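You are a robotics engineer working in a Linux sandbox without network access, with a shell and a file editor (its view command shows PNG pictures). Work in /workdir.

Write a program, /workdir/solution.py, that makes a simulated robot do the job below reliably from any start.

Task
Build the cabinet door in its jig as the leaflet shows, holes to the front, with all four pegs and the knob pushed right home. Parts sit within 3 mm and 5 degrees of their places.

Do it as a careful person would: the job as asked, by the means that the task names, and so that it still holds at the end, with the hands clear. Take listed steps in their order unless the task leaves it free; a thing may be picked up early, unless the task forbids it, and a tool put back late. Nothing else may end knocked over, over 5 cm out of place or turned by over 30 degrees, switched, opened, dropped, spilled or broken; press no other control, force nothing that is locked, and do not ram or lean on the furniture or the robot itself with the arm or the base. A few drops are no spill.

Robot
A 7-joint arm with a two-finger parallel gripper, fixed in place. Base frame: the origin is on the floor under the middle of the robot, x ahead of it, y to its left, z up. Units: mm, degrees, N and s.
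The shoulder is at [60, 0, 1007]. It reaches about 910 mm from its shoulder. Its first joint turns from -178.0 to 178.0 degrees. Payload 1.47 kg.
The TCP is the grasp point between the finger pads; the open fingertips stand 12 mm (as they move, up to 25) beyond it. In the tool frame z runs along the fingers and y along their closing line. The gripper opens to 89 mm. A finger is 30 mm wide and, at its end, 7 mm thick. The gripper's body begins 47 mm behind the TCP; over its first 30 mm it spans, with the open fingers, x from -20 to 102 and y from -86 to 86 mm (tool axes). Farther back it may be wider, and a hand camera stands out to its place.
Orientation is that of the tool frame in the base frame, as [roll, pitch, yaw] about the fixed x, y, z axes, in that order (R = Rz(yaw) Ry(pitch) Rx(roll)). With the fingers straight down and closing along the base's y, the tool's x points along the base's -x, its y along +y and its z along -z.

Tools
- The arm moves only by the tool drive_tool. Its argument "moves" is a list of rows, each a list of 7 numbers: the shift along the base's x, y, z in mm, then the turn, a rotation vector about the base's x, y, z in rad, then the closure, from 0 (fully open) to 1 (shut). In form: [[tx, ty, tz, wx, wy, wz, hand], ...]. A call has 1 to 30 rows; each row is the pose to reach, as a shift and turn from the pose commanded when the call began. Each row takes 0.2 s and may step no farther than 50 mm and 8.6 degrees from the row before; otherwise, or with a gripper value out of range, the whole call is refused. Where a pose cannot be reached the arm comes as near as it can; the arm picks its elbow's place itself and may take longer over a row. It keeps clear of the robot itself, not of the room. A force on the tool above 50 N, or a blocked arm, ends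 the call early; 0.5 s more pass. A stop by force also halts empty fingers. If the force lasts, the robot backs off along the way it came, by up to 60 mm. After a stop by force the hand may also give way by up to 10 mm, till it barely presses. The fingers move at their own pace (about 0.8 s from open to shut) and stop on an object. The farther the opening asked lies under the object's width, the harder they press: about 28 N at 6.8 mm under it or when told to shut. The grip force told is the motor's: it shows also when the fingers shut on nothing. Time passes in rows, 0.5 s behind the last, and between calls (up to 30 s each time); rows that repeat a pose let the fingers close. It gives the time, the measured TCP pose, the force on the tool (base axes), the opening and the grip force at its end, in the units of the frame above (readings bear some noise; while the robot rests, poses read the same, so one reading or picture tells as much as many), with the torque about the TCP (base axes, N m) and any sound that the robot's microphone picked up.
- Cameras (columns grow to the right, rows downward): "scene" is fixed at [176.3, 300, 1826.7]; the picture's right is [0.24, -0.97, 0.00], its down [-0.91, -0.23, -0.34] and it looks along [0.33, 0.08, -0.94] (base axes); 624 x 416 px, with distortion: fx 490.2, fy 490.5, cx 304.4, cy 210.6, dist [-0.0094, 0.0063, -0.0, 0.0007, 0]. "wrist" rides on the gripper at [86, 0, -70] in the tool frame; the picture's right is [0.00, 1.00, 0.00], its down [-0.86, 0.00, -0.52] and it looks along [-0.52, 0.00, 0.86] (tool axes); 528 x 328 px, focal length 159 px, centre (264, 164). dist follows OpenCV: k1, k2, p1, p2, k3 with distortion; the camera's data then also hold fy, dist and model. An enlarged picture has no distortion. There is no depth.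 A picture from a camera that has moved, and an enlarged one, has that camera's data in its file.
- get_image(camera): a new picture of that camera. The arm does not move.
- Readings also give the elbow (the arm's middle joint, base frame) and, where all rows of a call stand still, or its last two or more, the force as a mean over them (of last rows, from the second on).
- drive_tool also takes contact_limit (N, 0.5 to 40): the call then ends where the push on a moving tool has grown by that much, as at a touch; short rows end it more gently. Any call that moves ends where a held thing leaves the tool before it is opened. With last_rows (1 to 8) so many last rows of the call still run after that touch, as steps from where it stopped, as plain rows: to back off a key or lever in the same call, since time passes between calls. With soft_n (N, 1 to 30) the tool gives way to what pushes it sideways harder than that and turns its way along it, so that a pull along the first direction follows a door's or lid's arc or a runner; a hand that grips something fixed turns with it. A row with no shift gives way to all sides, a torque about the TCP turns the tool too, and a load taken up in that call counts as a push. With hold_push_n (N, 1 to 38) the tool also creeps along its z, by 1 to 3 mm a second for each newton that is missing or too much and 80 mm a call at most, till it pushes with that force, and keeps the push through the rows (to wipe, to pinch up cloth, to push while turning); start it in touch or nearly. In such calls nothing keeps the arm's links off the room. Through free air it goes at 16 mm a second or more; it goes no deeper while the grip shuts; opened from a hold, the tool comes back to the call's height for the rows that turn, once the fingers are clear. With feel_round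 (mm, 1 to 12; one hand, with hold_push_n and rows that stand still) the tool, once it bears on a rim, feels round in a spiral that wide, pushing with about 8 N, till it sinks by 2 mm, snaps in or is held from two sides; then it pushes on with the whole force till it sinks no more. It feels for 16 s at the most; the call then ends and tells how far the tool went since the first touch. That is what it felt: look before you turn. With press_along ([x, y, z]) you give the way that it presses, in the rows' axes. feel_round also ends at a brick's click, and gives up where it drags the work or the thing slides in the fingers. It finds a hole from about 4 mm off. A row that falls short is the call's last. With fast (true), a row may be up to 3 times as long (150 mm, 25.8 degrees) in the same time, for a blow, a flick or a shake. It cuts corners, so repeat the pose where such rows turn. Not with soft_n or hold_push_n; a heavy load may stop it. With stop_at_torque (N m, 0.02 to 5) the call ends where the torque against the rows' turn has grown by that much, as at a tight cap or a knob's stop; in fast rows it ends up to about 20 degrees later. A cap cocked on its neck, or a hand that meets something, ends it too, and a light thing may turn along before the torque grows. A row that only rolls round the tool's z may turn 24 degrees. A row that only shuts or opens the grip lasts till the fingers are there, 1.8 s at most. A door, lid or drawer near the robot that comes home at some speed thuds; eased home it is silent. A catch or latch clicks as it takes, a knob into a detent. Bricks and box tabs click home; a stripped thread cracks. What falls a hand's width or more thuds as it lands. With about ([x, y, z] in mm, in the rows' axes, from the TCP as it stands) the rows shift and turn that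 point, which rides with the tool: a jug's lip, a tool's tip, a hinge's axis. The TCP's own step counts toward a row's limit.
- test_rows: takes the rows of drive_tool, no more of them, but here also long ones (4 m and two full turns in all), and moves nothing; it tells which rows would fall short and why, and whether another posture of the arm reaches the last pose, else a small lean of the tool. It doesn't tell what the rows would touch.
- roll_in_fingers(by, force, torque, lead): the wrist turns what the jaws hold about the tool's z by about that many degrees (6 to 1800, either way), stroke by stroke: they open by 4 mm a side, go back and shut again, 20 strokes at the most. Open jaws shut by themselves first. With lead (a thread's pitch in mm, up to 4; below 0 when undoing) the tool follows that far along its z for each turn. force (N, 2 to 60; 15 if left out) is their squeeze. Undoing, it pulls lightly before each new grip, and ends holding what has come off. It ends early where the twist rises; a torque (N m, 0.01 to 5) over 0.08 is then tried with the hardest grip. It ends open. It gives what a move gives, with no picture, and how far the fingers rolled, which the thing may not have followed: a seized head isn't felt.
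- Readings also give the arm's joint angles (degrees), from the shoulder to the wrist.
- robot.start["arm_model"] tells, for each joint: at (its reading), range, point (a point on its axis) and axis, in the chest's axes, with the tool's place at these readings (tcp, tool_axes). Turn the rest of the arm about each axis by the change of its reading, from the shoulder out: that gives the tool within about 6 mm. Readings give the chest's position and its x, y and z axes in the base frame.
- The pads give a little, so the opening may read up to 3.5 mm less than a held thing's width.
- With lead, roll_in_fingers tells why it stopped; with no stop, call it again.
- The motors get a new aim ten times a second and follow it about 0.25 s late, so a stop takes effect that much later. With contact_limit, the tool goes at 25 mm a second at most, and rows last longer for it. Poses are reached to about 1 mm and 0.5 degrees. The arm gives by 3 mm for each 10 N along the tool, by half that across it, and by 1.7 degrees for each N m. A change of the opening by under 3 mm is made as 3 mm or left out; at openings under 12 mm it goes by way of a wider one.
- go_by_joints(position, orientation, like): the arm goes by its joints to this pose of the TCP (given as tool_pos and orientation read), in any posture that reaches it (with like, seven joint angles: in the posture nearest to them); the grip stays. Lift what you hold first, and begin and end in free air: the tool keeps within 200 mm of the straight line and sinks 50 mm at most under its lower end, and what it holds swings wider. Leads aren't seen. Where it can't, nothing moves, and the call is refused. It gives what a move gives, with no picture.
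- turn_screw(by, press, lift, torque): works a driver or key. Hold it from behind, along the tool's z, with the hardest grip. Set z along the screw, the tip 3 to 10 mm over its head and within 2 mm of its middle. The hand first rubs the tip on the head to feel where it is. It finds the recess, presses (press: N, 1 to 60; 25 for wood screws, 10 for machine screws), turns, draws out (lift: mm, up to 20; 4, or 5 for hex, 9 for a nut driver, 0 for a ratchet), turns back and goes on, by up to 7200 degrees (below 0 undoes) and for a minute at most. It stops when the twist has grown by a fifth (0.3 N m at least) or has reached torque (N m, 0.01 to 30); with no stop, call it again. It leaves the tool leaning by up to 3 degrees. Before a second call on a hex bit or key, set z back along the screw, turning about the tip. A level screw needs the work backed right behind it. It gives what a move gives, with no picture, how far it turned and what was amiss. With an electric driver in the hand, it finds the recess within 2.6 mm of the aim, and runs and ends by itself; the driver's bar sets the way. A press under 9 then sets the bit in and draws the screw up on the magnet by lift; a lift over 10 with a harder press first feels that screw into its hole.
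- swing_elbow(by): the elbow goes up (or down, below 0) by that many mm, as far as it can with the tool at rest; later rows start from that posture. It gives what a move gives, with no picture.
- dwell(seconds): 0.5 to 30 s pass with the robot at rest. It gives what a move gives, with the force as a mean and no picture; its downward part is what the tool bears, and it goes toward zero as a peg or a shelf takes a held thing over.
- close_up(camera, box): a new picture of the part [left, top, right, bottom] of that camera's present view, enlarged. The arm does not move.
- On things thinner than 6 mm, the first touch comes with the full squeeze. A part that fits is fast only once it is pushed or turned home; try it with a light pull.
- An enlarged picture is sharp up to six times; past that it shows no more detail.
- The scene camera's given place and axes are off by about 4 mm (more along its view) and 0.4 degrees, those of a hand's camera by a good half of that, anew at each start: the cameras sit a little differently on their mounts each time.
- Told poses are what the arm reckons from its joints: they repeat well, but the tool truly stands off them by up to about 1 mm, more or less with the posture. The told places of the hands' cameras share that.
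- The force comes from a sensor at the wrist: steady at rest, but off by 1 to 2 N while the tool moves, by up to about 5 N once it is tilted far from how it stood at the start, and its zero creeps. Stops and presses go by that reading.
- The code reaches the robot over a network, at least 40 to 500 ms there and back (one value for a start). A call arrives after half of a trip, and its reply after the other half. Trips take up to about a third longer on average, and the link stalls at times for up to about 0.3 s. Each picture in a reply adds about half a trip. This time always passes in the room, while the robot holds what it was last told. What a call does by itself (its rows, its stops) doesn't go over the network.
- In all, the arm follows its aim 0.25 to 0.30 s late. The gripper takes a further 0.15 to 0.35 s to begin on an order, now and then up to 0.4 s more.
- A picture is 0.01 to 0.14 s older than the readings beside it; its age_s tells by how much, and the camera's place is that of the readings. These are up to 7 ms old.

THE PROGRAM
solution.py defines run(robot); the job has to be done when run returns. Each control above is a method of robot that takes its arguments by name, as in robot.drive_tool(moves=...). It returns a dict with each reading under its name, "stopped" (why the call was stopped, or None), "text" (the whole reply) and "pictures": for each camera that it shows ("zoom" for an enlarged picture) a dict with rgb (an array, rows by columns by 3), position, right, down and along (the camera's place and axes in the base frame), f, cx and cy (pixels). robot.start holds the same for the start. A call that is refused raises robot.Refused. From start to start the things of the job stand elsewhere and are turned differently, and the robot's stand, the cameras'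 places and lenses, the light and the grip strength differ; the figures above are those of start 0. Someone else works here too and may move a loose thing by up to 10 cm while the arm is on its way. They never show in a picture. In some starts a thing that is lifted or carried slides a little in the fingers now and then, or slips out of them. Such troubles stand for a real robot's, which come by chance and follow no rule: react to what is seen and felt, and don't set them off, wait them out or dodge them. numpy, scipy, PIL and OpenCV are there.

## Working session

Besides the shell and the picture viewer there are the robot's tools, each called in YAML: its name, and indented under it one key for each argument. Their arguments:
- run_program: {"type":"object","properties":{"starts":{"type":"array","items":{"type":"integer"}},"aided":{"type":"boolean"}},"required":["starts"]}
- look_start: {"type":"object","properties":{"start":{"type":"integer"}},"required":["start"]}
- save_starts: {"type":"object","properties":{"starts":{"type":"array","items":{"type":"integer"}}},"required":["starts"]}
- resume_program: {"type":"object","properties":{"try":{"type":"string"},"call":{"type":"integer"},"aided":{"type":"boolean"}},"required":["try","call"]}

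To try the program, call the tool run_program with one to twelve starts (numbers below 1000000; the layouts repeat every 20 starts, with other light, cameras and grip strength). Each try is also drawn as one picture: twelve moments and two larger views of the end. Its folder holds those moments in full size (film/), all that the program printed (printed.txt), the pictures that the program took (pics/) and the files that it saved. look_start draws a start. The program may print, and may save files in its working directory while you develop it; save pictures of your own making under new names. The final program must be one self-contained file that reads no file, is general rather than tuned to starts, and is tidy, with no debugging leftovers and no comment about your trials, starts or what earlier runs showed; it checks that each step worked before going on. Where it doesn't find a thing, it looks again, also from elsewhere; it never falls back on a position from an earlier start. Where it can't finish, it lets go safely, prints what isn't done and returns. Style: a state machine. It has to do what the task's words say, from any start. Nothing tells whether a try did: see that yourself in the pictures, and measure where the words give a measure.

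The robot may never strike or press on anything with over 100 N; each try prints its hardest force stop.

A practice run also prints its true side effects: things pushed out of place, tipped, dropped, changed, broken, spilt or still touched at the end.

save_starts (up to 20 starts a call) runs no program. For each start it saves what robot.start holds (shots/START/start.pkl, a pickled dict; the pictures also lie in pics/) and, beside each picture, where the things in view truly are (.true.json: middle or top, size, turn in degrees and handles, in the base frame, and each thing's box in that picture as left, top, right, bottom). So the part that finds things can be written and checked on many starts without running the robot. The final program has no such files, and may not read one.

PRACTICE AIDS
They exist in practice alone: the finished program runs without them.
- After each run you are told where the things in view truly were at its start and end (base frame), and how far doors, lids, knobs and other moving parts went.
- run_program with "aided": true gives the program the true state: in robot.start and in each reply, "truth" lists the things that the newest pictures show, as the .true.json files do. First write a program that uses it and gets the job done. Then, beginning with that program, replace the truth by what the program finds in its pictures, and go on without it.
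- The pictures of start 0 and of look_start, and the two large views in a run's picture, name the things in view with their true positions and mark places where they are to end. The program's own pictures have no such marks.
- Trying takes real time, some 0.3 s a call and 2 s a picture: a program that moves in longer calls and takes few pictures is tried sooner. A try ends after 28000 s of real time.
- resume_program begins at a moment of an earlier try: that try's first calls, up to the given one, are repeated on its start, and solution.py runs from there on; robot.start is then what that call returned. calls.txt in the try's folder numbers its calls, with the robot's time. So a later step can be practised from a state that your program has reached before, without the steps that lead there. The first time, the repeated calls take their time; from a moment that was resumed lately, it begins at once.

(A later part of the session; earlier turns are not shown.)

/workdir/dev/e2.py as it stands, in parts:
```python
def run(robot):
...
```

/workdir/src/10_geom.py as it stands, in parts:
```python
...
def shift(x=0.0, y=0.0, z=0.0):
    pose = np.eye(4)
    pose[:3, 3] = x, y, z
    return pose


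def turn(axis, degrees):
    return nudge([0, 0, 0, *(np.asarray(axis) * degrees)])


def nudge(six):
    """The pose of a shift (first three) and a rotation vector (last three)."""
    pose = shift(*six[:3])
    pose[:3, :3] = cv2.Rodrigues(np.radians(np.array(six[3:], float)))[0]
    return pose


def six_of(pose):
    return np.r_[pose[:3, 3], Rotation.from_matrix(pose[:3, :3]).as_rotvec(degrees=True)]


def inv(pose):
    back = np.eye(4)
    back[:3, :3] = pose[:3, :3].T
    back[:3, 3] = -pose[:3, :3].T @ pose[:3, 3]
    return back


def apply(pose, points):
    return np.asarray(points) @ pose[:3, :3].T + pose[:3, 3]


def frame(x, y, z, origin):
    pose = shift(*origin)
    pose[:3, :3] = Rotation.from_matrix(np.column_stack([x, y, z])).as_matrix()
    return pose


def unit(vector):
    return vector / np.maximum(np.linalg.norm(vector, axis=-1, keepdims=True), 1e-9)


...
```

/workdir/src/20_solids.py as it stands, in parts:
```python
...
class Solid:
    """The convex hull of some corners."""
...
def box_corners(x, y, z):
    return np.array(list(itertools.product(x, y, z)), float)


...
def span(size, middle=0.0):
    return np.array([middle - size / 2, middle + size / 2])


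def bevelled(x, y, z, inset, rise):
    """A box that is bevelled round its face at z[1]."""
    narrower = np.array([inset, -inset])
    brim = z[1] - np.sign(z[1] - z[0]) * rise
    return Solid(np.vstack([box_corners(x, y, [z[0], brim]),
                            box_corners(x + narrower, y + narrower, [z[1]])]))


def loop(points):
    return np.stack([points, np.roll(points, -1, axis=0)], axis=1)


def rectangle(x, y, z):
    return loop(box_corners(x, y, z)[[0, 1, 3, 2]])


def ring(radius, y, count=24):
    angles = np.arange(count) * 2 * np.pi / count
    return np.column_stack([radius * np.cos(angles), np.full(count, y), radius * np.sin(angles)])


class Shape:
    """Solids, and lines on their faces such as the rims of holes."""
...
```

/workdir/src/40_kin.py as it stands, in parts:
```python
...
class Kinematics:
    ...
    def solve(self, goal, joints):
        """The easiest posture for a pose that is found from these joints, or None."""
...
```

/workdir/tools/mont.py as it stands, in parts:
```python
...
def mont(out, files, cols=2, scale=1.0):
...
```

View /workdir/v/a.png

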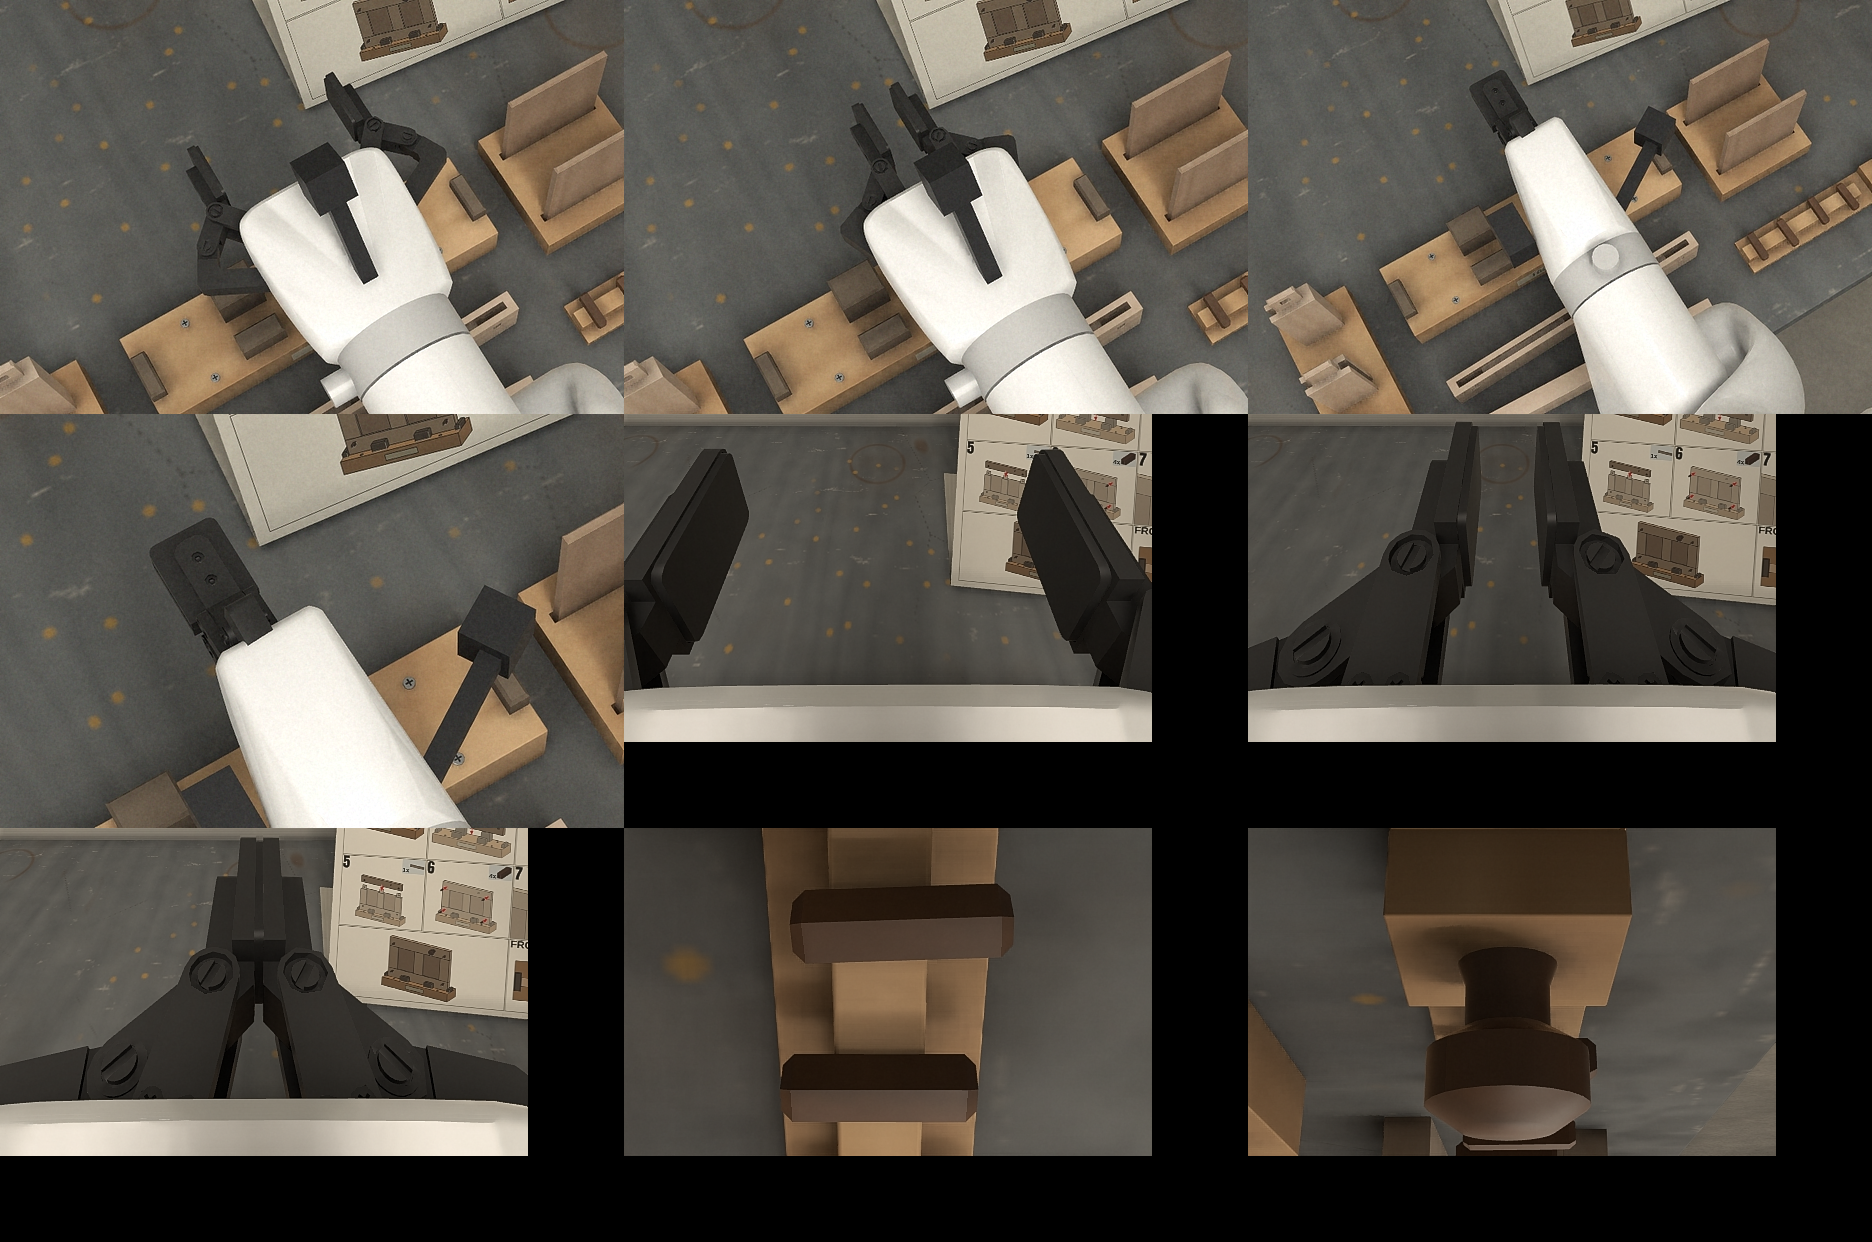

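```bash
cd /workdir; cat > src/30_fit.py <<'EOF'
# ---------------------------------------------------------------------------
# Measuring: fitting shapes to the edges in pictures
# ---------------------------------------------------------------------------

class Thing:
    """A shape at a pose. A camera's mount is a thing without a shape."""

    def __init__(self, name, shape=None, pose=np.eye(4)):
        self.name, self.shape, self.pose = name, shape, pose

    def hides(self, eye, points, margin=-0.08):
        back = inv(self.pose)
        eye, points = apply(back, eye), apply(back, points)
        near = np.linalg.norm(np.cross(unit(points - eye), eye), axis=1) < self.shape.radius + 5
        hidden = np.zeros(len(points), bool)
        if near.any():
            hidden[near] = self.shape.hides(eye, points[near], margin)
        return hidden


class View:
    """A picture with its camera and the robot's parts that stood in the way."""

    def __init__(self, picture, mount, robot_parts=()):
        self.rgb = np.asarray(picture['rgb'])
        self.image = 100 * np.log(cv2.GaussianBlur(self.rgb.astype(np.float32), (0, 0), 0.7) + 25)
        self.told = frame(picture['right'], picture['down'], picture['along'], picture['position'])
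        self.mount, self.robot_parts = mount, list(robot_parts)
        self.focal = np.array([picture['f'], picture.get('fy', picture['f'])])
        self.centre = np.array([picture['cx'], picture['cy']])
        self.size = np.array(self.rgb.shape[1::-1])

    @property
    def pose(self):
        return self.told @ self.mount.pose

    def project(self, points):
        """Pixels (counted from the picture's corner) and depths of points."""
        local = apply(inv(self.pose), points)
        depth = np.maximum(local[..., 2], 1e-3)
        return local[..., :2] / depth[..., None] * self.focal + self.centre, depth

    def shows(self, points, things, border=4):
        pixels, depth = self.project(points)
        seen = (depth > 15) & np.all((pixels > border) & (pixels < self.size - border), axis=1)
        for thing in list(things) + self.robot_parts:
            if seen.any():
                seen[seen] = ~thing.hides(self.pose[:3, 3], points[seen])
        return seen

    def read(self, image, pixels):
        grid = (pixels.reshape(len(pixels), -1, 2) - 0.5).clip(-1e4, 1e4).astype(np.float32)
        values = cv2.remap(image, grid, None, cv2.INTER_LINEAR, borderMode=cv2.BORDER_REPLICATE)
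        return values.reshape(pixels.shape[:-1] + image.shape[2:])


class Trace:
    """The edges that a view shows within `reach` mm across each visible edge of a thing."""

    PEAKS = 6

    def __init__(self, view, thing, things, reach):
        self.view, self.thing = view, thing
        eye = apply(inv(thing.pose), view.pose[:3, 3])
        spacing = np.clip(5 * np.linalg.norm(eye) / view.focal[0], thing.shape.radius / 100, 8)
        marks, ways = thing.shape.marks(spacing, eye)
        seen = view.shows(apply(thing.pose, marks), [thing] + [t for t in things if t is not thing])
        self.marks, ways = marks[seen], ways[seen]
        self.count = len(self.marks)
        if not self.count:
            return
        self.pixels, depth = view.project(apply(thing.pose, self.marks))
        along = unit(view.project(apply(thing.pose, self.marks + 0.1 * ways))[0] - self.pixels)
        self.across = along[:, ::-1] * [1, -1]
        self.scale = view.focal[0] / depth                   # pixels a mm
        self.blur = np.hypot(0.45, 0.1 * self.scale)         # pixels by which a true edge may be off
        self._find_peaks(along, np.clip(reach * self.scale, 3, 110))

    def _find_peaks(self, along, reach):
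        steps = np.arange(-int(reach.max()) - 3, int(reach.max()) + 4)
        lines = self.pixels[:, None] + steps[:, None] * self.across[:, None]
        profile = np.mean([self.view.read(self.view.image, lines + k * along[:, None])
                           for k in (-3, -1.5, 0, 1.5, 3)], axis=0)
        slope = np.linalg.norm(np.gradient(profile, axis=1), axis=2)
        usable = (np.abs(steps) <= reach[:, None]) & np.all((lines > 2) & (lines < self.view.size - 2), axis=2)
        peaks = slope * (slope == ndimage.maximum_filter1d(slope, 5, axis=1)) * usable
        best = np.argsort(-peaks, axis=1)[:, :self.PEAKS]
        rows = np.arange(self.count)[:, None]
        left, top, right = (slope[rows, (best + k).clip(0, len(steps) - 1)] for k in (-1, 0, 1))
        self.offsets = steps[best] + np.clip(0.5 * (right - left) / (2 * top - left - right + 1e-6), -0.5, 0.5)
        contrast = peaks[rows, best] / self.view.grain
        self.strengths = np.clip(np.log(contrast / 2 + 1e-6) / 2, 0, 1) ** 0.7

    def misses(self):
        """How far each edge found lies from where the present poses put it, in pixels."""
        pixels = self.view.project(apply(self.thing.pose, self.marks))[0]
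        return self.offsets - np.sum((pixels - self.pixels) * self.across, axis=1)[:, None]

    def slopes(self, unknown):
        """How the edges move in the picture as a thing or a mount is nudged."""
        relative = inv(self.view.pose) @ self.thing.pose
        local = apply(relative, self.marks)
        pull = np.column_stack([self.across, -np.sum(self.across * local[:, :2], axis=1) / local[:, 2]])
        pull *= self.scale[:, None]
        if unknown is self.view.mount:
            return -np.hstack([pull, np.radians(np.cross(local, pull))])
        pull = pull @ relative[:3, :3]
        return np.hstack([pull, np.radians(np.cross(self.marks, pull))]) * (unknown is self.thing)


class Fit:
    """The edges of some things in some views, as a linear problem in the unknown poses.

    `doubts` gives for each unknown its six standard deviations, in its own axes."""

    def __init__(self, views, traced, things, doubts, reach):
        self.doubts = {unknown: np.asarray(doubt, float) for unknown, doubt in doubts.items()}
        traces = [Trace(view, thing, things, reach) for view in views for thing in traced]
        traces = [trace for trace in traces if trace.count]
        self.count = sum(trace.count for trace in traces)
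        if not self.count:
            return
        self.misses = np.vstack([trace.misses() for trace in traces])
        self.strengths = np.vstack([trace.strengths for trace in traces])
        self.scale = np.concatenate([trace.scale for trace in traces])
        self.blur = np.concatenate([trace.blur for trace in traces])
        self.slopes = np.vstack([np.hstack([trace.slopes(unknown) * doubt
                                            for unknown, doubt in self.doubts.items()]) for trace in traces])

    def _match(self, guesses, slack):
        """For each guess and mark: the weight and the miss of the edge that suits it best."""
        width = np.hypot(self.blur, slack * self.scale)
        moved = guesses @ self.slopes.T
        weights = self.strengths * np.exp(-0.25 * ((self.misses - moved[..., None]) / width[:, None]) ** 2)
        return weights.max(axis=2), self.misses[np.arange(self.count), weights.argmax(axis=2)], width

    def settle(self, guesses, slacks, prior):
        """Draw each guess to the edges near it; return the best one."""
        for slack in slacks:
            weights, misses, width = self._match(guesses, slack)
            weighted = (self.slopes * (0.25 * weights / width ** 2)[..., None]).transpose(0, 2, 1)
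            normal = weighted @ self.slopes + np.eye(len(prior))
            guesses = np.linalg.solve(normal, weighted @ misses[..., None] + prior[:, None])[..., 0]
        scores = self._match(guesses, 0)[0].sum(axis=1)
        best = np.argmax(scores - 0.5 * np.sum((guesses - prior) ** 2, axis=1))
        self.support = scores[best] / self.count
        self.spread = np.sqrt(np.diag(np.linalg.inv(normal[best]))) * np.concatenate(list(self.doubts.values()))
        return guesses[best]

    def search(self, slack):
        """The best of many guesses from all over the range of doubt."""
        guesses = np.random.default_rng(0).normal(size=(600, self.slopes.shape[1]))
        guesses[0] = 0
        scores = np.concatenate([self._match(some, slack)[0].sum(axis=1) for some in np.split(guesses, 20)])
        chosen = guesses[np.r_[0, np.argsort(-scores)[:14]]]
        return self.settle(chosen, slack * np.array([1.5, 1, 1, 0.7, 0.5, 0.35, 0.2, 0.1, 0, 0]), guesses[0])

    def adopt(self, guess):
        for (unknown, doubt), six in zip(self.doubts.items(), guess.reshape(-1, 6)):
            unknown.pose = unknown.pose @ nudge(six * doubt)


def measure(views, traced, things, doubts, reach):
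    """Move the unknowns till the traced things fit the views; `things` may hide them.

    Returns the last fit, whose `support` is the share of the edges that were found."""
    done = np.zeros(6 * len(doubts))
    for stage, width in enumerate([reach, min(reach, 2.5), 1.0]):
        fit = Fit(views, traced, things, doubts, width)
        if fit.count < 8:
            fit.support, fit.spread = 0.0, np.concatenate(list(fit.doubts.values()))
            break
        if stage == 0:
            guess = fit.search(reach / 8)
        else:
            guess = fit.settle(0 * done[None], width * np.array([0.2, 0.1, 0.05, 0, 0]), -done)
        fit.adopt(guess)
        done += guess
    return fit


EOF
python3 - <<'EOF'
import re
s=open('/workdir/src/30_fit.py').read()
s=s.replace("""        self.size = np.array(self.rgb.shape[1::-1])
""","""        self.size = np.array(self.rgb.shape[1::-1])
        slope = np.linalg.norm(np.gradient(cv2.blur(self.image, (1, 7))[::4], axis=1), axis=2)
        self.grain = max(0.4, float(np.median(slope)))
""")
open('/workdir/src/30_fit.py','w').write(s)
EOF
cat > dev/draw.py <<'EOF'
def overlay(view, traced, things=None, scale=1, grid=True):
    im = cv2.resize(np.ascontiguousarray(view.rgb[..., ::-1]), None, fx=scale, fy=scale, interpolation=cv2.INTER_CUBIC)
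    for t in traced:
        tr = Trace(view, t, things if things is not None else traced, 1.0)
        if not tr.count: continue
        w = (tr.strengths*np.exp(-0.25*(tr.offsets/tr.blur[:,None])**2)).max(1)
        for p, x in zip(tr.pixels, w):
            cv2.circle(im, tuple(int(round(c*16)) for c in (p*scale-0.5)), 16, (0,255,0) if x>0.3 else (0,0,255), -1, cv2.LINE_AA, 4)
    return im
EOF
cat > tools/shapefit.py <<'EOF'
import sys,pickle,time,json
sys.path.insert(0,'tools'); from mont import mont
for f in ['10_geom','20_solids','30_fit']: exec(open(f'src/{f}.py').read())
exec(open('dev/draw.py').read())
np.set_printoptions(precision=2,suppress=True,linewidth=170)
def hand_shape(gap):
    tip=12+np.sqrt(55**2-(35.465-(88.7-gap)/2)**2)-42.04; g=gap/2
    S=[]
    for s in (1,-1):
        S.append(box([-18,18],s*np.array([g-2,g+12]),[tip-45,tip+3]))
        S.append(Solid(np.vstack([box_corners([-18,18],s*np.array([g-2,g+30]),[tip-48]),box_corners([-20,20],s*np.array([5,g+55]),[-62,-90])])))
    S.append(box([-24,24],[-55,55],[-100,-45]))
    return Shape(S)
def load(run):
    L=pickle.load(open(run+'/log.pkl','rb')); mount=Thing('mount')
    for l in L:
        gap=88.7
        l['view']=View(l['pic'],mount,[Thing('hand',hand_shape(gap),frame(*l['pose'][1].T,l['pose'][0]))])
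    n=int(run.split('start')[1]); T=json.load(open(f'shots/{n%20}/pics/000_scene.true.json'))['things']
    mr=T[3]; Bn=shift(*mr['centre'][:2],0)@turn(Z,mr['yaw'])@shift(245,-625,0)
    return L,mount,Bn,T
def fit_shape(make,par,sets,slack,sig=1.0,fixed=()):
    """sets: list of (views, traced things, things, doubts)"""
    keys=[k for k in par if k not in fixed]; sh=make(**par)
    pert=[make(**{**par,k:par[k]+0.02}) for k in keys]
    rows=[];unk=[]
    for views,traced,things,doubts in sets:
        for u,d in doubts.items():
            if all(u is not x for x,_ in unk): unk.append((u,np.array(d,float)))
    for views,traced,things,doubts in sets:
        for t in traced:
            t.shape=sh
            for v in views:
                tr=Trace(v,t,things,max(1,4*slack))
                if not tr.count: continue
                pull=tr.slopes(t)[:,:3]; J=[]
                for s in pert:
                    a=s.edges[:,0]; d=s.edges[:,1]-a; q=tr.marks[:,None]-a
                    k=np.clip((q*d).sum(2)/(d*d).sum(1),0,1); e=k[...,None]*d-q
                    e=e[np.arange(tr.count),np.linalg.norm(e,axis=2).argmin(1)]
                    J.append((e*pull).sum(1)/0.02*sig)
                rows.append((np.hstack([np.array(J).T]+[tr.slopes(u)*d for u,d in unk]),tr.misses(),tr.strengths,tr.scale,tr.blur))
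    F=Fit.__new__(Fit); F.slopes,F.misses,F.strengths,F.scale,F.blur=[np.concatenate(x) for x in zip(*rows)]; F.count=len(F.blur)
    F.doubts={'p':np.full(len(keys),sig),**dict(unk)}
    z=np.zeros(F.slopes.shape[1]); g=F.settle(z[None],[slack,slack,slack*.7],z)
    for k,x in zip(keys,g): par[k]+=x*sig
    sp=dict(zip(keys,F.spread))
    F.doubts=dict(unk); F.adopt(g[len(keys):])
    return F.support,sp
def show(par,sp): print(' '.join(f'{k}={v:.2f}'+(f'(±{sp[k]:.2f})' if sp.get(k,0)>0.05 else '') for k,v in par.items()))
def jig(L=330,y0=-41,y1=45,H=42,bx=60,fw=36,rw=36,f0=-28,f1=-10,r0=10,r1=40,fh=22,rh=36,e0=150.5,e1=162,ew=40,eh=16,ci=2,cr=3):
    S=[box(span(L),[y0,y1],[0,H])]
    for s in (1,-1):
        S+=[bevelled(span(fw,s*bx),np.array([f0,f1]),[H,H+fh],ci,cr),bevelled(span(rw,s*bx),np.array([r0,r1]),[H,H+rh],ci,cr),bevelled(np.sort([s*e0,s*e1]),span(ew),[H,H+eh],ci,cr)]
    return Shape(S)
EOF
cat > /tmp/t.py <<'EOF'
exec(open('tools/shapefit.py').read())
import inspect
par={k:float(v.default) for k,v in inspect.signature(jig).parameters.items()}
L,mount,Bn,T=load('runs/004_start0')
J=Thing('jig',jig(),Bn@shift(1,684,740))
V=[l['view'] for l in L if l['name']=='jig']
print([round(v.grain,2) for v in V])
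t=time.time(); f=measure(V[::3],[J],[J],{J:[4,4,.5,.1,.1,1.5],mount:[1.5]*3+[.2]*3},8); print(f.support,f.count,time.time()-t,six_of(mount.pose),six_of(inv(Bn)@J.pose))
for slack in (2,2,1.5,1,1,.5,.5,.2,.1):
    s,sp=fit_shape(jig,par,[(V,[J],[J],{J:[1,1,1,.1,.1,.5],mount:[1]*3+[.2]*3})],slack,fixed=('y0',))
print(s); show(par,sp); print(six_of(mount.pose),six_of(inv(Bn)@J.pose))
mont('v/a.png',[overlay(V[i],[J]) for i in (3,4,10,17,22,25)],3,1)
EOF
python3 /tmp/t.py
```

```text
[0.8, 0.62, 0.68, 0.8, 0.41, 0.61, 0.84, 0.47, 0.51, 0.84, 0.41, 0.44, 0.78, 0.71, 0.62, 0.78, 0.58, 0.45, 0.89, 0.4, 0.45, 0.79, 0.4, 0.4, 0.62, 0.4, 0.4]
0.46153915616956204 2225 0.2645392417907715 [0.55 0.12 3.04 0.07 0.23 0.03] [  0.92 685.65 739.59   0.07   0.29  -0.35]
0.7481261398463084
L=330.87(±0.22) y0=-41.00 y1=44.10(±0.06) H=38.90(±0.10) bx=60.27 fw=40.17(±0.06) rw=40.17(±0.06) f0=-28.80 f1=-10.90 r0=9.33 r1=39.31(±0.06) fh=21.45(±0.07) rh=37.46(±0.07) e0=151.78(±0.10) e1=161.41(±0.11) ew=41.12(±0.09) eh=17.75(±0.07) ci=-0.05 cr=2.63(±1.00)
[-0.02 -0.06  3.15  0.04  0.43 -0.19] [ -0.04 686.33 741.62   0.25  -0.04  -0.07]
```

View /workdir/v/a.png

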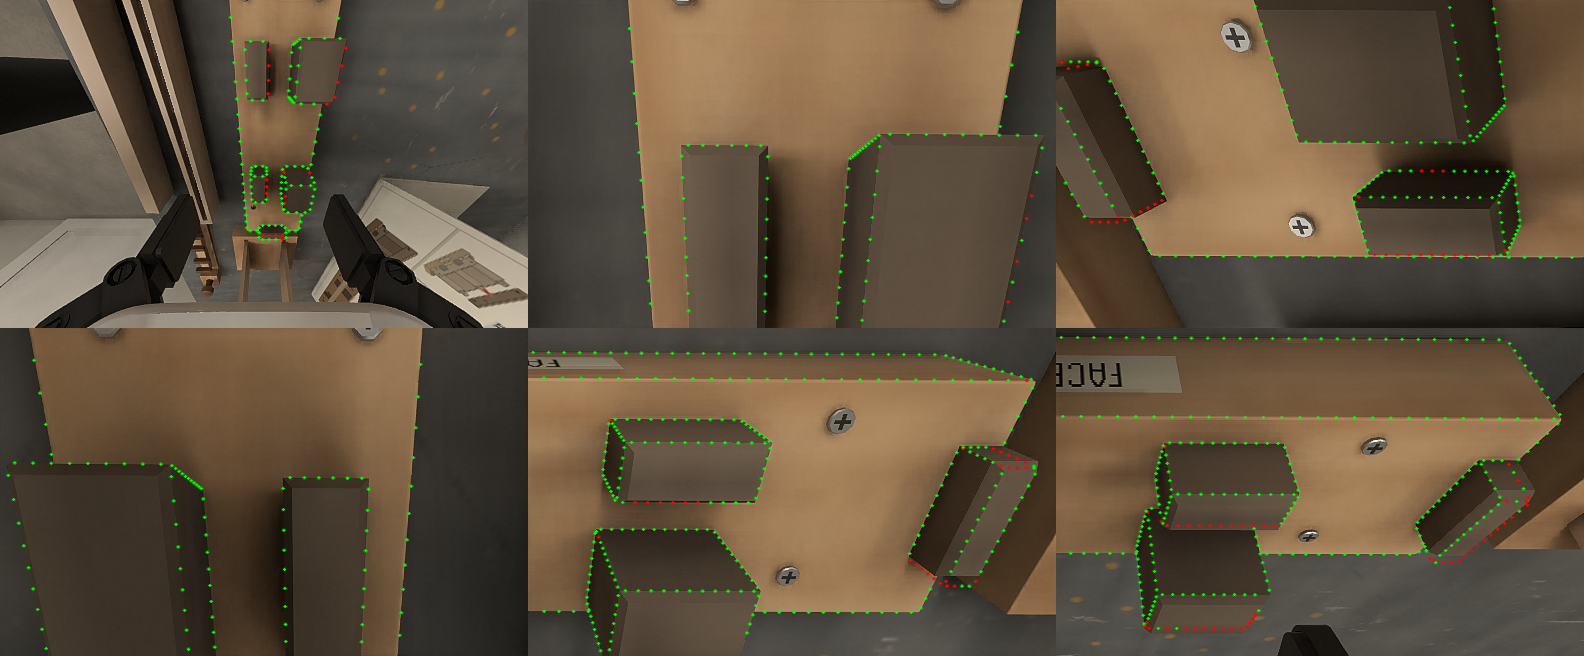

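```bash
cd /workdir; cat > /tmp/t.py <<'EOF'
exec(open('tools/shapefit.py').read())
par=dict(L=330,y0=-40,y1=45,H=40,bx=60,fw=40,rw=40,f0=-28,f1=-10,r0=10,r1=40,fh=24,rh=40,e0=151,e1=163,ew=40,eh=20,ci=2.5,cr=3)
par={k:float(v) for k,v in par.items()}
sets=[];R=[]
for run,y in (('0',685.5),('3',None),('4',None)):
    L,mount,Bn,T=load('runs/004_start'+run)
    V=[l['view'] for l in L if l['name']=='jig']
    best=None
    for du in (-15,0,15):
      for dv in (-15,0,15):
        J=Thing('jig',jig(**par),Bn@shift(du,680+dv,740))
        f=measure(V[::6],[J],[J],{J:[7,7,.1,.05,.05,3]},15)
        if best is None or f.support>best[0]: best=(f.support,J)
    J=best[1]
    f=measure(V[::3],[J],[J],{J:[2,2,.5,.1,.1,1],mount:[1.5]*3+[.2]*3},5)
    f=measure(V,[J],[J],{J:[1,1,.5,.1,.1,.5],mount:[1]*3+[.2]*3},2); print(f.support,six_of(mount.pose),six_of(inv(Bn)@J.pose))
    ms=[Thing('m',None,mount.pose.copy()) for k in range(9)]
    for i,v in enumerate(V): v.mount=ms[i//3]
    R.append((V,J,ms,mount,Bn))
    sets.append(([v for i,v in enumerate(V) if i%3],[J],[J],{m:[.5]*3+[.1]*3 for m in ms}))
for slack in (1,.5,.5,.3,.2,.1,.1,0.05,0.05):
    s,sp=fit_shape(jig,par,sets,slack,fixed=('y0','L'))
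print(s); show(par,sp)
for V,J,ms,mount,Bn in R:
    print()
    for k,m in enumerate(ms):
        f=measure(V[3*k+1:3*k+3],[J],[J],{m:[.5]*3+[.2]*3},1); a=six_of(m.pose); keep=m.pose
        g=measure(V[3*k:3*k+1],[J],[J],{m:[.5]*3+[.2]*3},1); b=six_of(m.pose); m.pose=keep
        print(a,round(f.support,2),f.spread,b-a)
V,J=R[0][:2]
mont('v/a.png',[overlay(V[i],[J],scale=1.5) for i in (10,17,22,25)],2,1)
EOF
python3 /tmp/t.py
```

```text
0.5852037418192112 [ 0.    0.26  3.58  0.12  0.42 -0.17] [ -0.04 685.39 741.05   0.1   -0.02  -0.1 ]
0.5701738702968169 [ 0.19 -0.2   4.94  0.09  0.   -0.08] [ -0.03 684.57 739.13   0.03  -0.02  -0.03]
0.5220317565123358 [ 2.15  1.73 -1.69  0.11  0.15 -0.07] [  1.32 686.09 741.     0.22  -0.04   0.15]
0.7166742299906274
L=330.00 y0=-40.00 y1=44.85 H=39.01(±0.06) bx=60.09 fw=40.03 rw=40.03 f0=-27.95 f1=-9.95 r0=10.10 r1=40.12 fh=24.27 rh=40.24 e0=151.09 e1=161.10(±0.06) ew=40.03 eh=20.85 ci=1.94 cr=3.10

[ 0.17 -0.13  4.24  0.13  0.42 -0.21] 0.8 [0.29 0.26 0.11 0.05 0.06 0.04] [ 0.01  0.01  0.01  0.02 -0.    0.02]
[ 0.07  0.    4.1   0.11  0.41 -0.15] 0.79 [0.17 0.14 0.06 0.04 0.05 0.04] [0.04 0.08 0.04 0.04 0.01 0.03]
[ 0.05 -0.97  3.62 -0.1   0.4  -0.18] 0.66 [0.16 0.17 0.09 0.04 0.03 0.02] [-0.08  0.    0.41  0.01  0.01 -0.01]
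[ 0.18 -0.82  4.15 -0.02  0.4  -0.18] 0.77 [0.08 0.13 0.05 0.05 0.02 0.01] [-0.01  0.03  0.06  0.01 -0.01  0.02]
[-0.   -0.17  4.02  0.04  0.41 -0.17] 0.8 [0.29 0.25 0.1  0.05 0.06 0.04] [-0.05  0.02 -0.04  0.   -0.02  0.01]
[-0.05 -0.27  3.99  0.04  0.43 -0.16] 0.8 [0.17 0.14 0.06 0.04 0.05 0.04] [ 0.06  0.13  0.06  0.07 -0.01 -0.04]
[-0.01  0.13  4.15  0.18  0.44 -0.18] 0.74 [0.17 0.23 0.1  0.05 0.03 0.02] [ 0.04 -0.02  0.31 -0.   -0.01 -0.01]
[-0.18 -0.16  4.43  0.13  0.43 -0.15] 0.77 [0.08 0.14 0.04 0.04 0.02 0.01] [ 0.13  0.08  0.06  0.02 -0.01 -0.01]
[ 0.06 -0.14  4.09  0.16  0.42 -0.14] 0.76 [0.11 0.17 0.05 0.05 0.03 0.01] [ 0.08  0.09  0.01  0.01 -0.    0.01]

[ 0.28 -0.82  5.7   0.05  0.01 -0.04] 0.74 [0.29 0.26 0.11 0.05 0.06 0.04] [-0.07  0.04  0.02 -0.04 -0.02 -0.05]
[-0.03 -0.83  5.67  0.01  0.09 -0.04] 0.71 [0.17 0.15 0.07 0.04 0.06 0.04] [0.02 0.16 0.06 0.04 0.03 0.05]
[ 0.21 -1.57  5.37 -0.13  0.   -0.1 ] 0.62 [0.16 0.19 0.1  0.05 0.03 0.02] [-0.07 -0.04  0.44  0.04  0.    0.04]
[ 0.06 -0.94  5.49  0.01  0.02 -0.06] 0.73 [0.08 0.13 0.05 0.05 0.02 0.01] [-0.07 -0.09 -0.03 -0.05  0.02 -0.03]
[ 0.21 -0.98  5.5   0.03 -0.04 -0.11] 0.77 [0.29 0.25 0.1  0.05 0.06 0.04] [-0.09  0.03  0.07 -0.01 -0.02 -0.02]
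[ 0.18 -0.9   5.51  0.05  0.01 -0.09] 0.75 [0.17 0.14 0.06 0.04 0.05 0.04] [-0.04  0.13  0.09  0.05 -0.02 -0.04]
[ 0.24 -0.6   5.67  0.11 -0.01 -0.08] 0.71 [0.17 0.23 0.09 0.05 0.03 0.02] [ 0.04 -0.02  0.35 -0.01 -0.   -0.01]
[ 0.09 -0.73  5.5   0.04  0.03 -0.08] 0.75 [0.08 0.14 0.04 0.04 0.02 0.01] [ 0.13  0.06 -0.05  0.03 -0.01  0.01]
[ 0.28 -0.79  4.93  0.11 -0.   -0.06] 0.69 [0.12 0.17 0.05 0.05 0.03 0.01] [0.03 0.09 0.25 0.04 0.02 0.04]

[ 2.46  1.64 -1.18  0.17  0.13 -0.11] 0.7 [0.3  0.28 0.12 0.06 0.06 0.04] [0.08 0.05 0.18 0.01 0.03 0.02]
[ 2.46  1.62 -1.47  0.17  0.12 -0.04] 0.69 [0.19 0.15 0.07 0.04 0.06 0.04] [ 0.06  0.12  0.3   0.07  0.04 -0.01]
[ 2.43  1.06 -1.3  -0.    0.09 -0.11] 0.59 [0.17 0.19 0.1  0.05 0.03 0.02] [-0.09 -0.04  0.51  0.01 -0.    0.01]
[ 2.39  1.59 -1.47  0.18  0.11 -0.11] 0.66 [0.08 0.14 0.05 0.05 0.02 0.01] [-0.12 -0.01  0.15  0.01  0.    0.01]
[ 2.51  1.9  -1.16  0.19  0.08 -0.11] 0.72 [0.31 0.27 0.11 0.06 0.06 0.04] [-0.05 -0.03  0.07  0.   -0.04  0.03]
[ 2.37  1.69 -1.12  0.18  0.03 -0.08] 0.73 [0.18 0.15 0.07 0.04 0.06 0.04] [ 0.03  0.09  0.07  0.07 -0.   -0.05]
[ 2.58  1.97 -1.04  0.26  0.05 -0.07] 0.69 [0.19 0.25 0.1  0.06 0.04 0.02] [-0.03 -0.05  0.33 -0.03  0.01 -0.03]
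[ 2.17  1.64 -1.21  0.21  0.1  -0.07] 0.7 [0.09 0.15 0.05 0.05 0.02 0.01] [ 0.07 -0.06  0.04 -0.01  0.01  0.03]
[ 2.28  1.33 -1.12  0.18  0.13 -0.02] 0.66 [0.13 0.19 0.06 0.05 0.03 0.01] [ 0.05  0.12  0.32  0.04  0.02 -0.  ]
```

View /workdir/v/a.png

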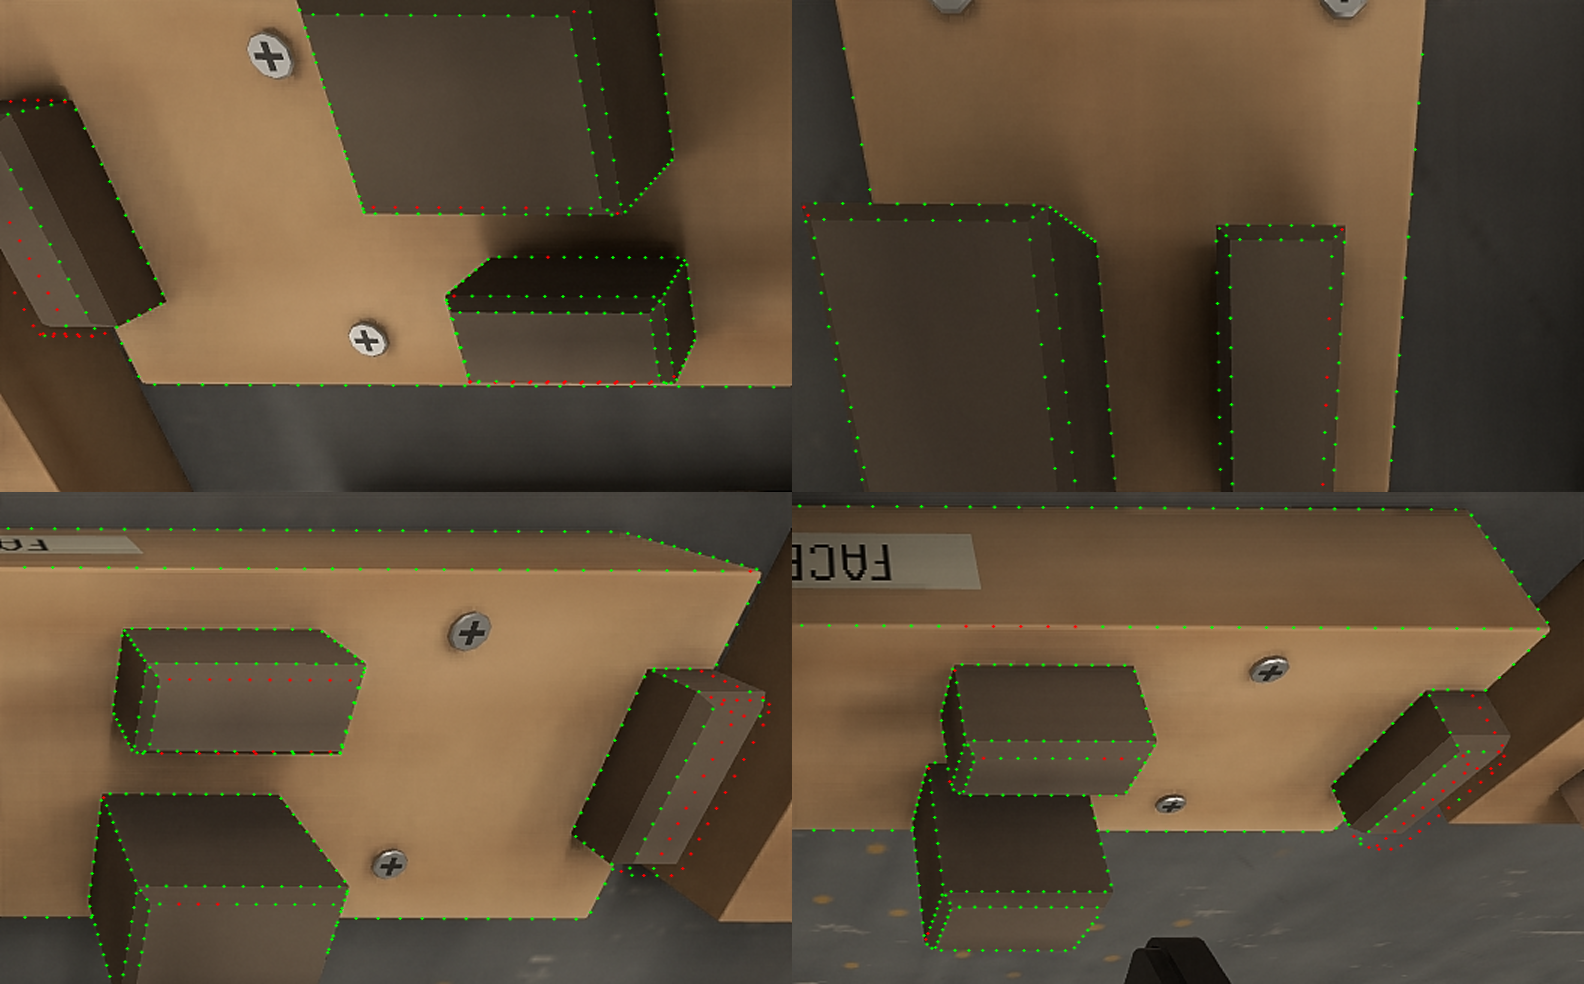

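```bash
cd /workdir; sed -i 's/e1=163,ew=40,eh=20,ci=2.5/e1=163,ew=40,eh=18,ci=2/; s/for slack in (1,.5,.5,/for slack in (.5,.5,.3,/' /tmp/t.py; python3 /tmp/t.py | head -15
cat > /tmp/t2.py <<'EOF'
exec(open('tools/shapefit.py').read())
import inspect
P=dict(L=330,y0=-40,y1=45,H=40,bx=60,fw=40,rw=40,f0=-28,f1=-10,r0=10,r1=40,fh=24,rh=40,e0=151,e1=163,ew=40,eh=18,ci=2,cr=3)
def defaults(f): return {k:float(v.default) for k,v in inspect.signature(f).parameters.items()}
def hs(L=300,T=19,H=45,gl=283,gw=7.2,hx=127.5,hz=6.5,hs=9.2):
    return Shape([box(span(L),span(T),span(H))],[rectangle(span(gl),span(gw),[H/2])]+[rectangle(span(hs,s*hx),[-T/2],span(hs,hz)) for s in (1,-1)])
def ks(L=300,T=19,H=45,hx=127.5,hz=6.5,hs=9.2,kx=68,kz=4,kr=5.2):
    return Shape([box(span(L),span(T),span(H))],[loop(ring(kr,-T/2)+[kx,0,kz])]+[rectangle(span(hs,s*hx),[-T/2],span(hs,-hz)) for s in (1,-1)])
def er(W=45,T=19,H=110,tw=27,tt=6.2,tl=83,ci=1.5,cr=3,gw=7.2,gd=8,hz=71,hs=9.4):
    o=np.array([[-W/2,-T/2],[W/2,-T/2],[W/2,-gw/2],[W/2-gd,-gw/2],[W/2-gd,gw/2],[W/2,gw/2]])
    lines=[rectangle([W/2],span(gw),span(H))]+[rectangle([W/2-gd,W/2],span(gw),[s*H/2]) for s in (1,-1)]+[rectangle(span(hs),[s*tt/2],span(hs,k*hz)) for s in (1,-1) for k in (1,-1)]
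    return Shape([box(span(W),span(T),span(H))]+[bevelled(span(tw),span(tt),[s*H/2,s*tl],ci,cr) for s in (1,-1)],lines)
def pn(W=96,T=6,H=125): return Shape([box(span(W),span(T),span(H))])
def peg(W=8,L=34,ci=1.5,cr=2):
    return Shape([Solid(np.vstack([box_corners(span(W),span(L-2*cr),span(W)),box_corners(span(W-2*ci),span(L),span(W-2*ci))]))])
def rrack(x0=-285,x1=-205,y0=515,y1=735,h=34): return Shape([box([x0,x1],[y0,y1],[0,h])])
def prack(x0=200,x1=320,y0=615,y1=735,h=26): return Shape([box([x0,x1],[y0,y1],[0,h])])
def tray(x0=186,x1=396,y0=525,y1=565,h=6,r0=186,r1=338,rw=14,rh=22,b0=351,b1=395,bw=40,bh=26):
    return Shape([box([x0,x1],[y0,y1],[0,h]),box([r0,r1],span(rw,545),[h,rh]),box([b0,b1],span(bw,545),[h,bh])])
def knob(c=9,y0=6.5,y1=3,n=7,y2=-4,y3=-7,R=14,y4=-16,t=7,y5=-20.5):
    return Shape([Solid(np.vstack([ring(c,y0),ring(n,y1)])),Solid(np.vstack([ring(n,y1),ring(n,y2)])),Solid(np.vstack([ring(n,y2),ring(R,y3),ring(R,y4),ring(t,y5)]))])
W=[]
for run in '034':
    L,mount,Bn,T=load('runs/004_start'+run)
    V=[l['view'] for l in L if l['name']=='jig']
    J=Thing('jig',jig(**P),Bn@shift(0,685,740))
    f=measure(V[::3],[J],[J],{J:[2,2,.5,.01,.01,1],mount:[2]*3+[.3]*3},7)
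    f=measure(V,[J],[J],{J:[1,1,.5,.01,.01,.5],mount:[1]*3+[.2]*3},2); print(f.support,six_of(mount.pose),six_of(inv(Bn)@J.pose))
    th={}
    for k,(t,mk) in enumerate(zip(T,[hs,ks,er,er,er,pn,pn,peg,peg,peg,peg,knob])):
        p=shift(*t['centre'])@turn(Z,t['yaw'])
        if mk is knob: p=p@shift(z=.5)@turn(X,-90)
        if mk in(hs,ks,pn): p=p@shift(z=.5)
        th.setdefault(mk,[]).append(Thing(t['name'],mk(),p))
    for mk in (rrack,prack,tray): th[mk]=[Thing(mk.__name__,mk(),Bn@shift(z=740))]
    al=[J]+sum(th.values(),[]); VV=[l['view'] for l in L[27:52]]
    for mk in (hs,ks,er,pn,peg):
        for t in th[mk]: measure(VV,[t],al,{t:[1,1,.3,.1,.1,.5]},3)
    W.append((th,al,VV,V,Bn))
for mk,fixed in ((hs,['H']),(ks,['H']),(er,['H']),(pn,['H']),(peg,[]),(rrack,[]),(prack,[]),(tray,[]),(knob,['y5'])):
    par=defaults(mk); free=mk not in (rrack,prack,tray)
    sets=[(VV+V[::3]*(not free),th[mk],al,{t:[.5,.5,.5,.1,.1,.3] for t in th[mk] if free}) for th,al,VV,V,Bn in W]
    for slack in ([2,1.5,1,1] if not free else [1,1] if mk is knob else [])+[.5,.5,.3,.2,.1,.05]: s,sp=fit_shape(mk,par,sets,slack,sig=1 if slack>.6 else .3,fixed=fixed)
    print(mk.__name__,round(s,2),end=' '); show(par,sp)
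    if free: print('    ',[six_of(inv(W[0][4])@t.pose) for t in W[0][0][mk]])
th,al,VV,V,Bn=W[0]
mont('v/a.png',[overlay(VV[i-27],al) for i in (30,35,36,41,43,46,49,51,39)],3,1.2)
EOF
python3 /tmp/t2.py
```

```text
0.6652900485156127 [-0.03 -0.    3.57  0.06  0.44 -0.19] [ -0.03 685.39 740.96   0.12  -0.04  -0.07]
0.6458793714458775 [ 0.09 -0.26  4.83  0.06  0.05 -0.15] [ -0.06 684.56 739.21   0.02  -0.03   0.06]
0.5903671538278785 [ 2.33  1.86 -1.97  0.1   0.1  -0.05] [  1.33 686.07 741.15   0.21  -0.04   0.11]
0.7888488760287976
L=330.00 y0=-40.00 y1=44.85 H=39.10(±0.06) bx=60.11 fw=40.06 rw=40.05 f0=-27.99 f1=-9.97 r0=10.09 r1=40.13 fh=24.17 rh=40.17 e0=151.02 e1=164.43 ew=40.09 eh=16.05 ci=1.93 cr=3.11

[-0.01 -0.32  4.14  0.08  0.45 -0.22] 0.85 [0.29 0.25 0.1  0.05 0.06 0.04] [ 0.01  0.    0.01  0.02 -0.    0.03]
[-0.11  0.01  4.11  0.13  0.46 -0.16] 0.84 [0.17 0.13 0.06 0.03 0.05 0.04] [ 0.05  0.03 -0.02  0.01  0.    0.03]
[-0.08 -0.96  3.64 -0.1   0.43 -0.19] 0.74 [0.15 0.17 0.09 0.04 0.03 0.02] [-0.09  0.02  0.37  0.    0.01 -0.  ]
[ 0.09 -0.78  4.15 -0.01  0.43 -0.19] 0.82 [0.07 0.13 0.04 0.05 0.02 0.01] [-0.01  0.03  0.06  0.01 -0.01  0.01]
[ 0.13 -0.08  4.02  0.07  0.39 -0.21] 0.84 [0.29 0.24 0.1  0.05 0.06 0.04] [-0.05  0.02 -0.01  0.01 -0.02  0.02]
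[ 0.08 -0.14  4.03  0.1   0.4  -0.21] 0.86 [0.16 0.13 0.06 0.03 0.05 0.04] [ 0.05  0.08 -0.    0.04 -0.   -0.04]
[-0.03 -0.13  4.09  0.13  0.45 -0.21] 0.82 [0.16 0.23 0.08 0.05 0.03 0.02] [ 0.02 -0.03  0.26 -0.   -0.    0.  ]
[-0.16 -0.39  4.38  0.07  0.43 -0.19] 0.86 [0.07 0.13 0.04 0.04 0.02 0.01] [ 0.13  0.09  0.07  0.02 -0.01 -0.01]
[ 0.03 -0.61  4.11  0.06  0.43 -0.17] 0.85 [0.1  0.17 0.04 0.05 0.02 0.01] [ 0.13  0.14 -0.    0.02 -0.02 -0.01]
0.6627880366975166 [ 0.02 -0.04  3.57  0.05  0.41 -0.15] [ -0.02 685.29 740.94   0.02  -0.01  -0.11]
0.6453167950571996 [ 0.13 -0.27  4.84  0.06  0.03 -0.12] [ -0.06 684.54 739.2    0.    -0.01   0.02]
0.586071563602664 [ 2.36  1.92 -2.06  0.1   0.08  0.01] [  1.33 685.89 741.27   0.02  -0.01   0.05]
hs 0.76 L=299.97(±0.09) T=18.91 H=45.00 gl=283.00(±0.17) gw=6.80(±0.05) hx=127.40(±0.08) hz=7.94(±0.11) hs=8.59(±0.11)
     [array([ -8.34, 580.66, 763.47,   0.65,   0.06,   1.68])]
ks 0.77 L=299.90(±0.10) T=19.01 H=45.00 hx=127.27(±0.14) hz=6.81(±0.19) hs=8.65(±0.20) kx=69.68(±0.08) kz=4.46(±0.12) kr=4.62(±0.06)
     [array([-32.12, 519.29, 763.24,   0.28,   0.02,  -2.96])]
er 0.65 W=44.88 T=18.89 H=110.00 tw=26.94(±0.06) tt=6.16 tl=83.30(±0.08) ci=1.46 cr=2.71(±0.09) gw=7.11 gd=7.80(±0.07) hz=70.27(±0.14) hs=9.23(±0.13)
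     [array([-245.14,  545.23,  829.8 ,    0.05,   -0.03,   -0.24]), array([-244.96,  625.28,  829.95,    0.01,    0.05,   -0.04]), array([-245.  ,  705.57,  829.9 ,    0.24,   -0.2 ,  179.95])]
pn 0.7 W=96.47(±0.07) T=6.17 H=125.00
     [array([260.32, 640.08, 808.08,  -0.23,  -0.03,   0.  ]), array([260.52, 710.09, 808.31,   0.11,  -0.06,  -0.24])]
peg 0.72 W=8.02 L=34.05 ci=1.33 cr=1.94
     [array([199.73, 545.45, 766.69,   0.17,   0.07,  -0.12]), array([236.54, 541.51, 766.71,   0.25,   0.03,   2.14]), array([280.02, 545.09, 766.93,   0.3 ,   0.1 ,  -0.09]), array([317.2 , 541.54, 766.97,   0.25,  -0.02,   2.51])]
rrack 0.64 x0=-285.02(±0.07) x1=-204.64 y0=515.80(±0.09) y1=735.60(±0.11) h=33.97(±0.08)
prack 0.57 x0=200.32(±0.07) x1=320.07 y0=615.16 y1=735.09(±0.11) h=26.85(±0.05)
tray 0.49 x0=185.91(±0.10) x1=395.70(±0.14) y0=525.45 y1=565.17 h=8.27 r0=185.21(±0.10) r1=334.83(±0.08) rw=15.87(±0.06) rh=22.60 b0=350.20(±0.06) b1=395.19(±0.09) bw=39.97(±0.07) bh=24.72(±0.06)
knob 0.55 c=8.74 y0=8.93(±0.07) y1=1.52(±0.07) n=7.35 y2=-3.10 y3=-7.18 R=14.01 y4=-16.19 t=7.13 y5=-20.50
     [array([373.09, 544.95, 773.7 , -89.95,   0.14,   0.13])]
```

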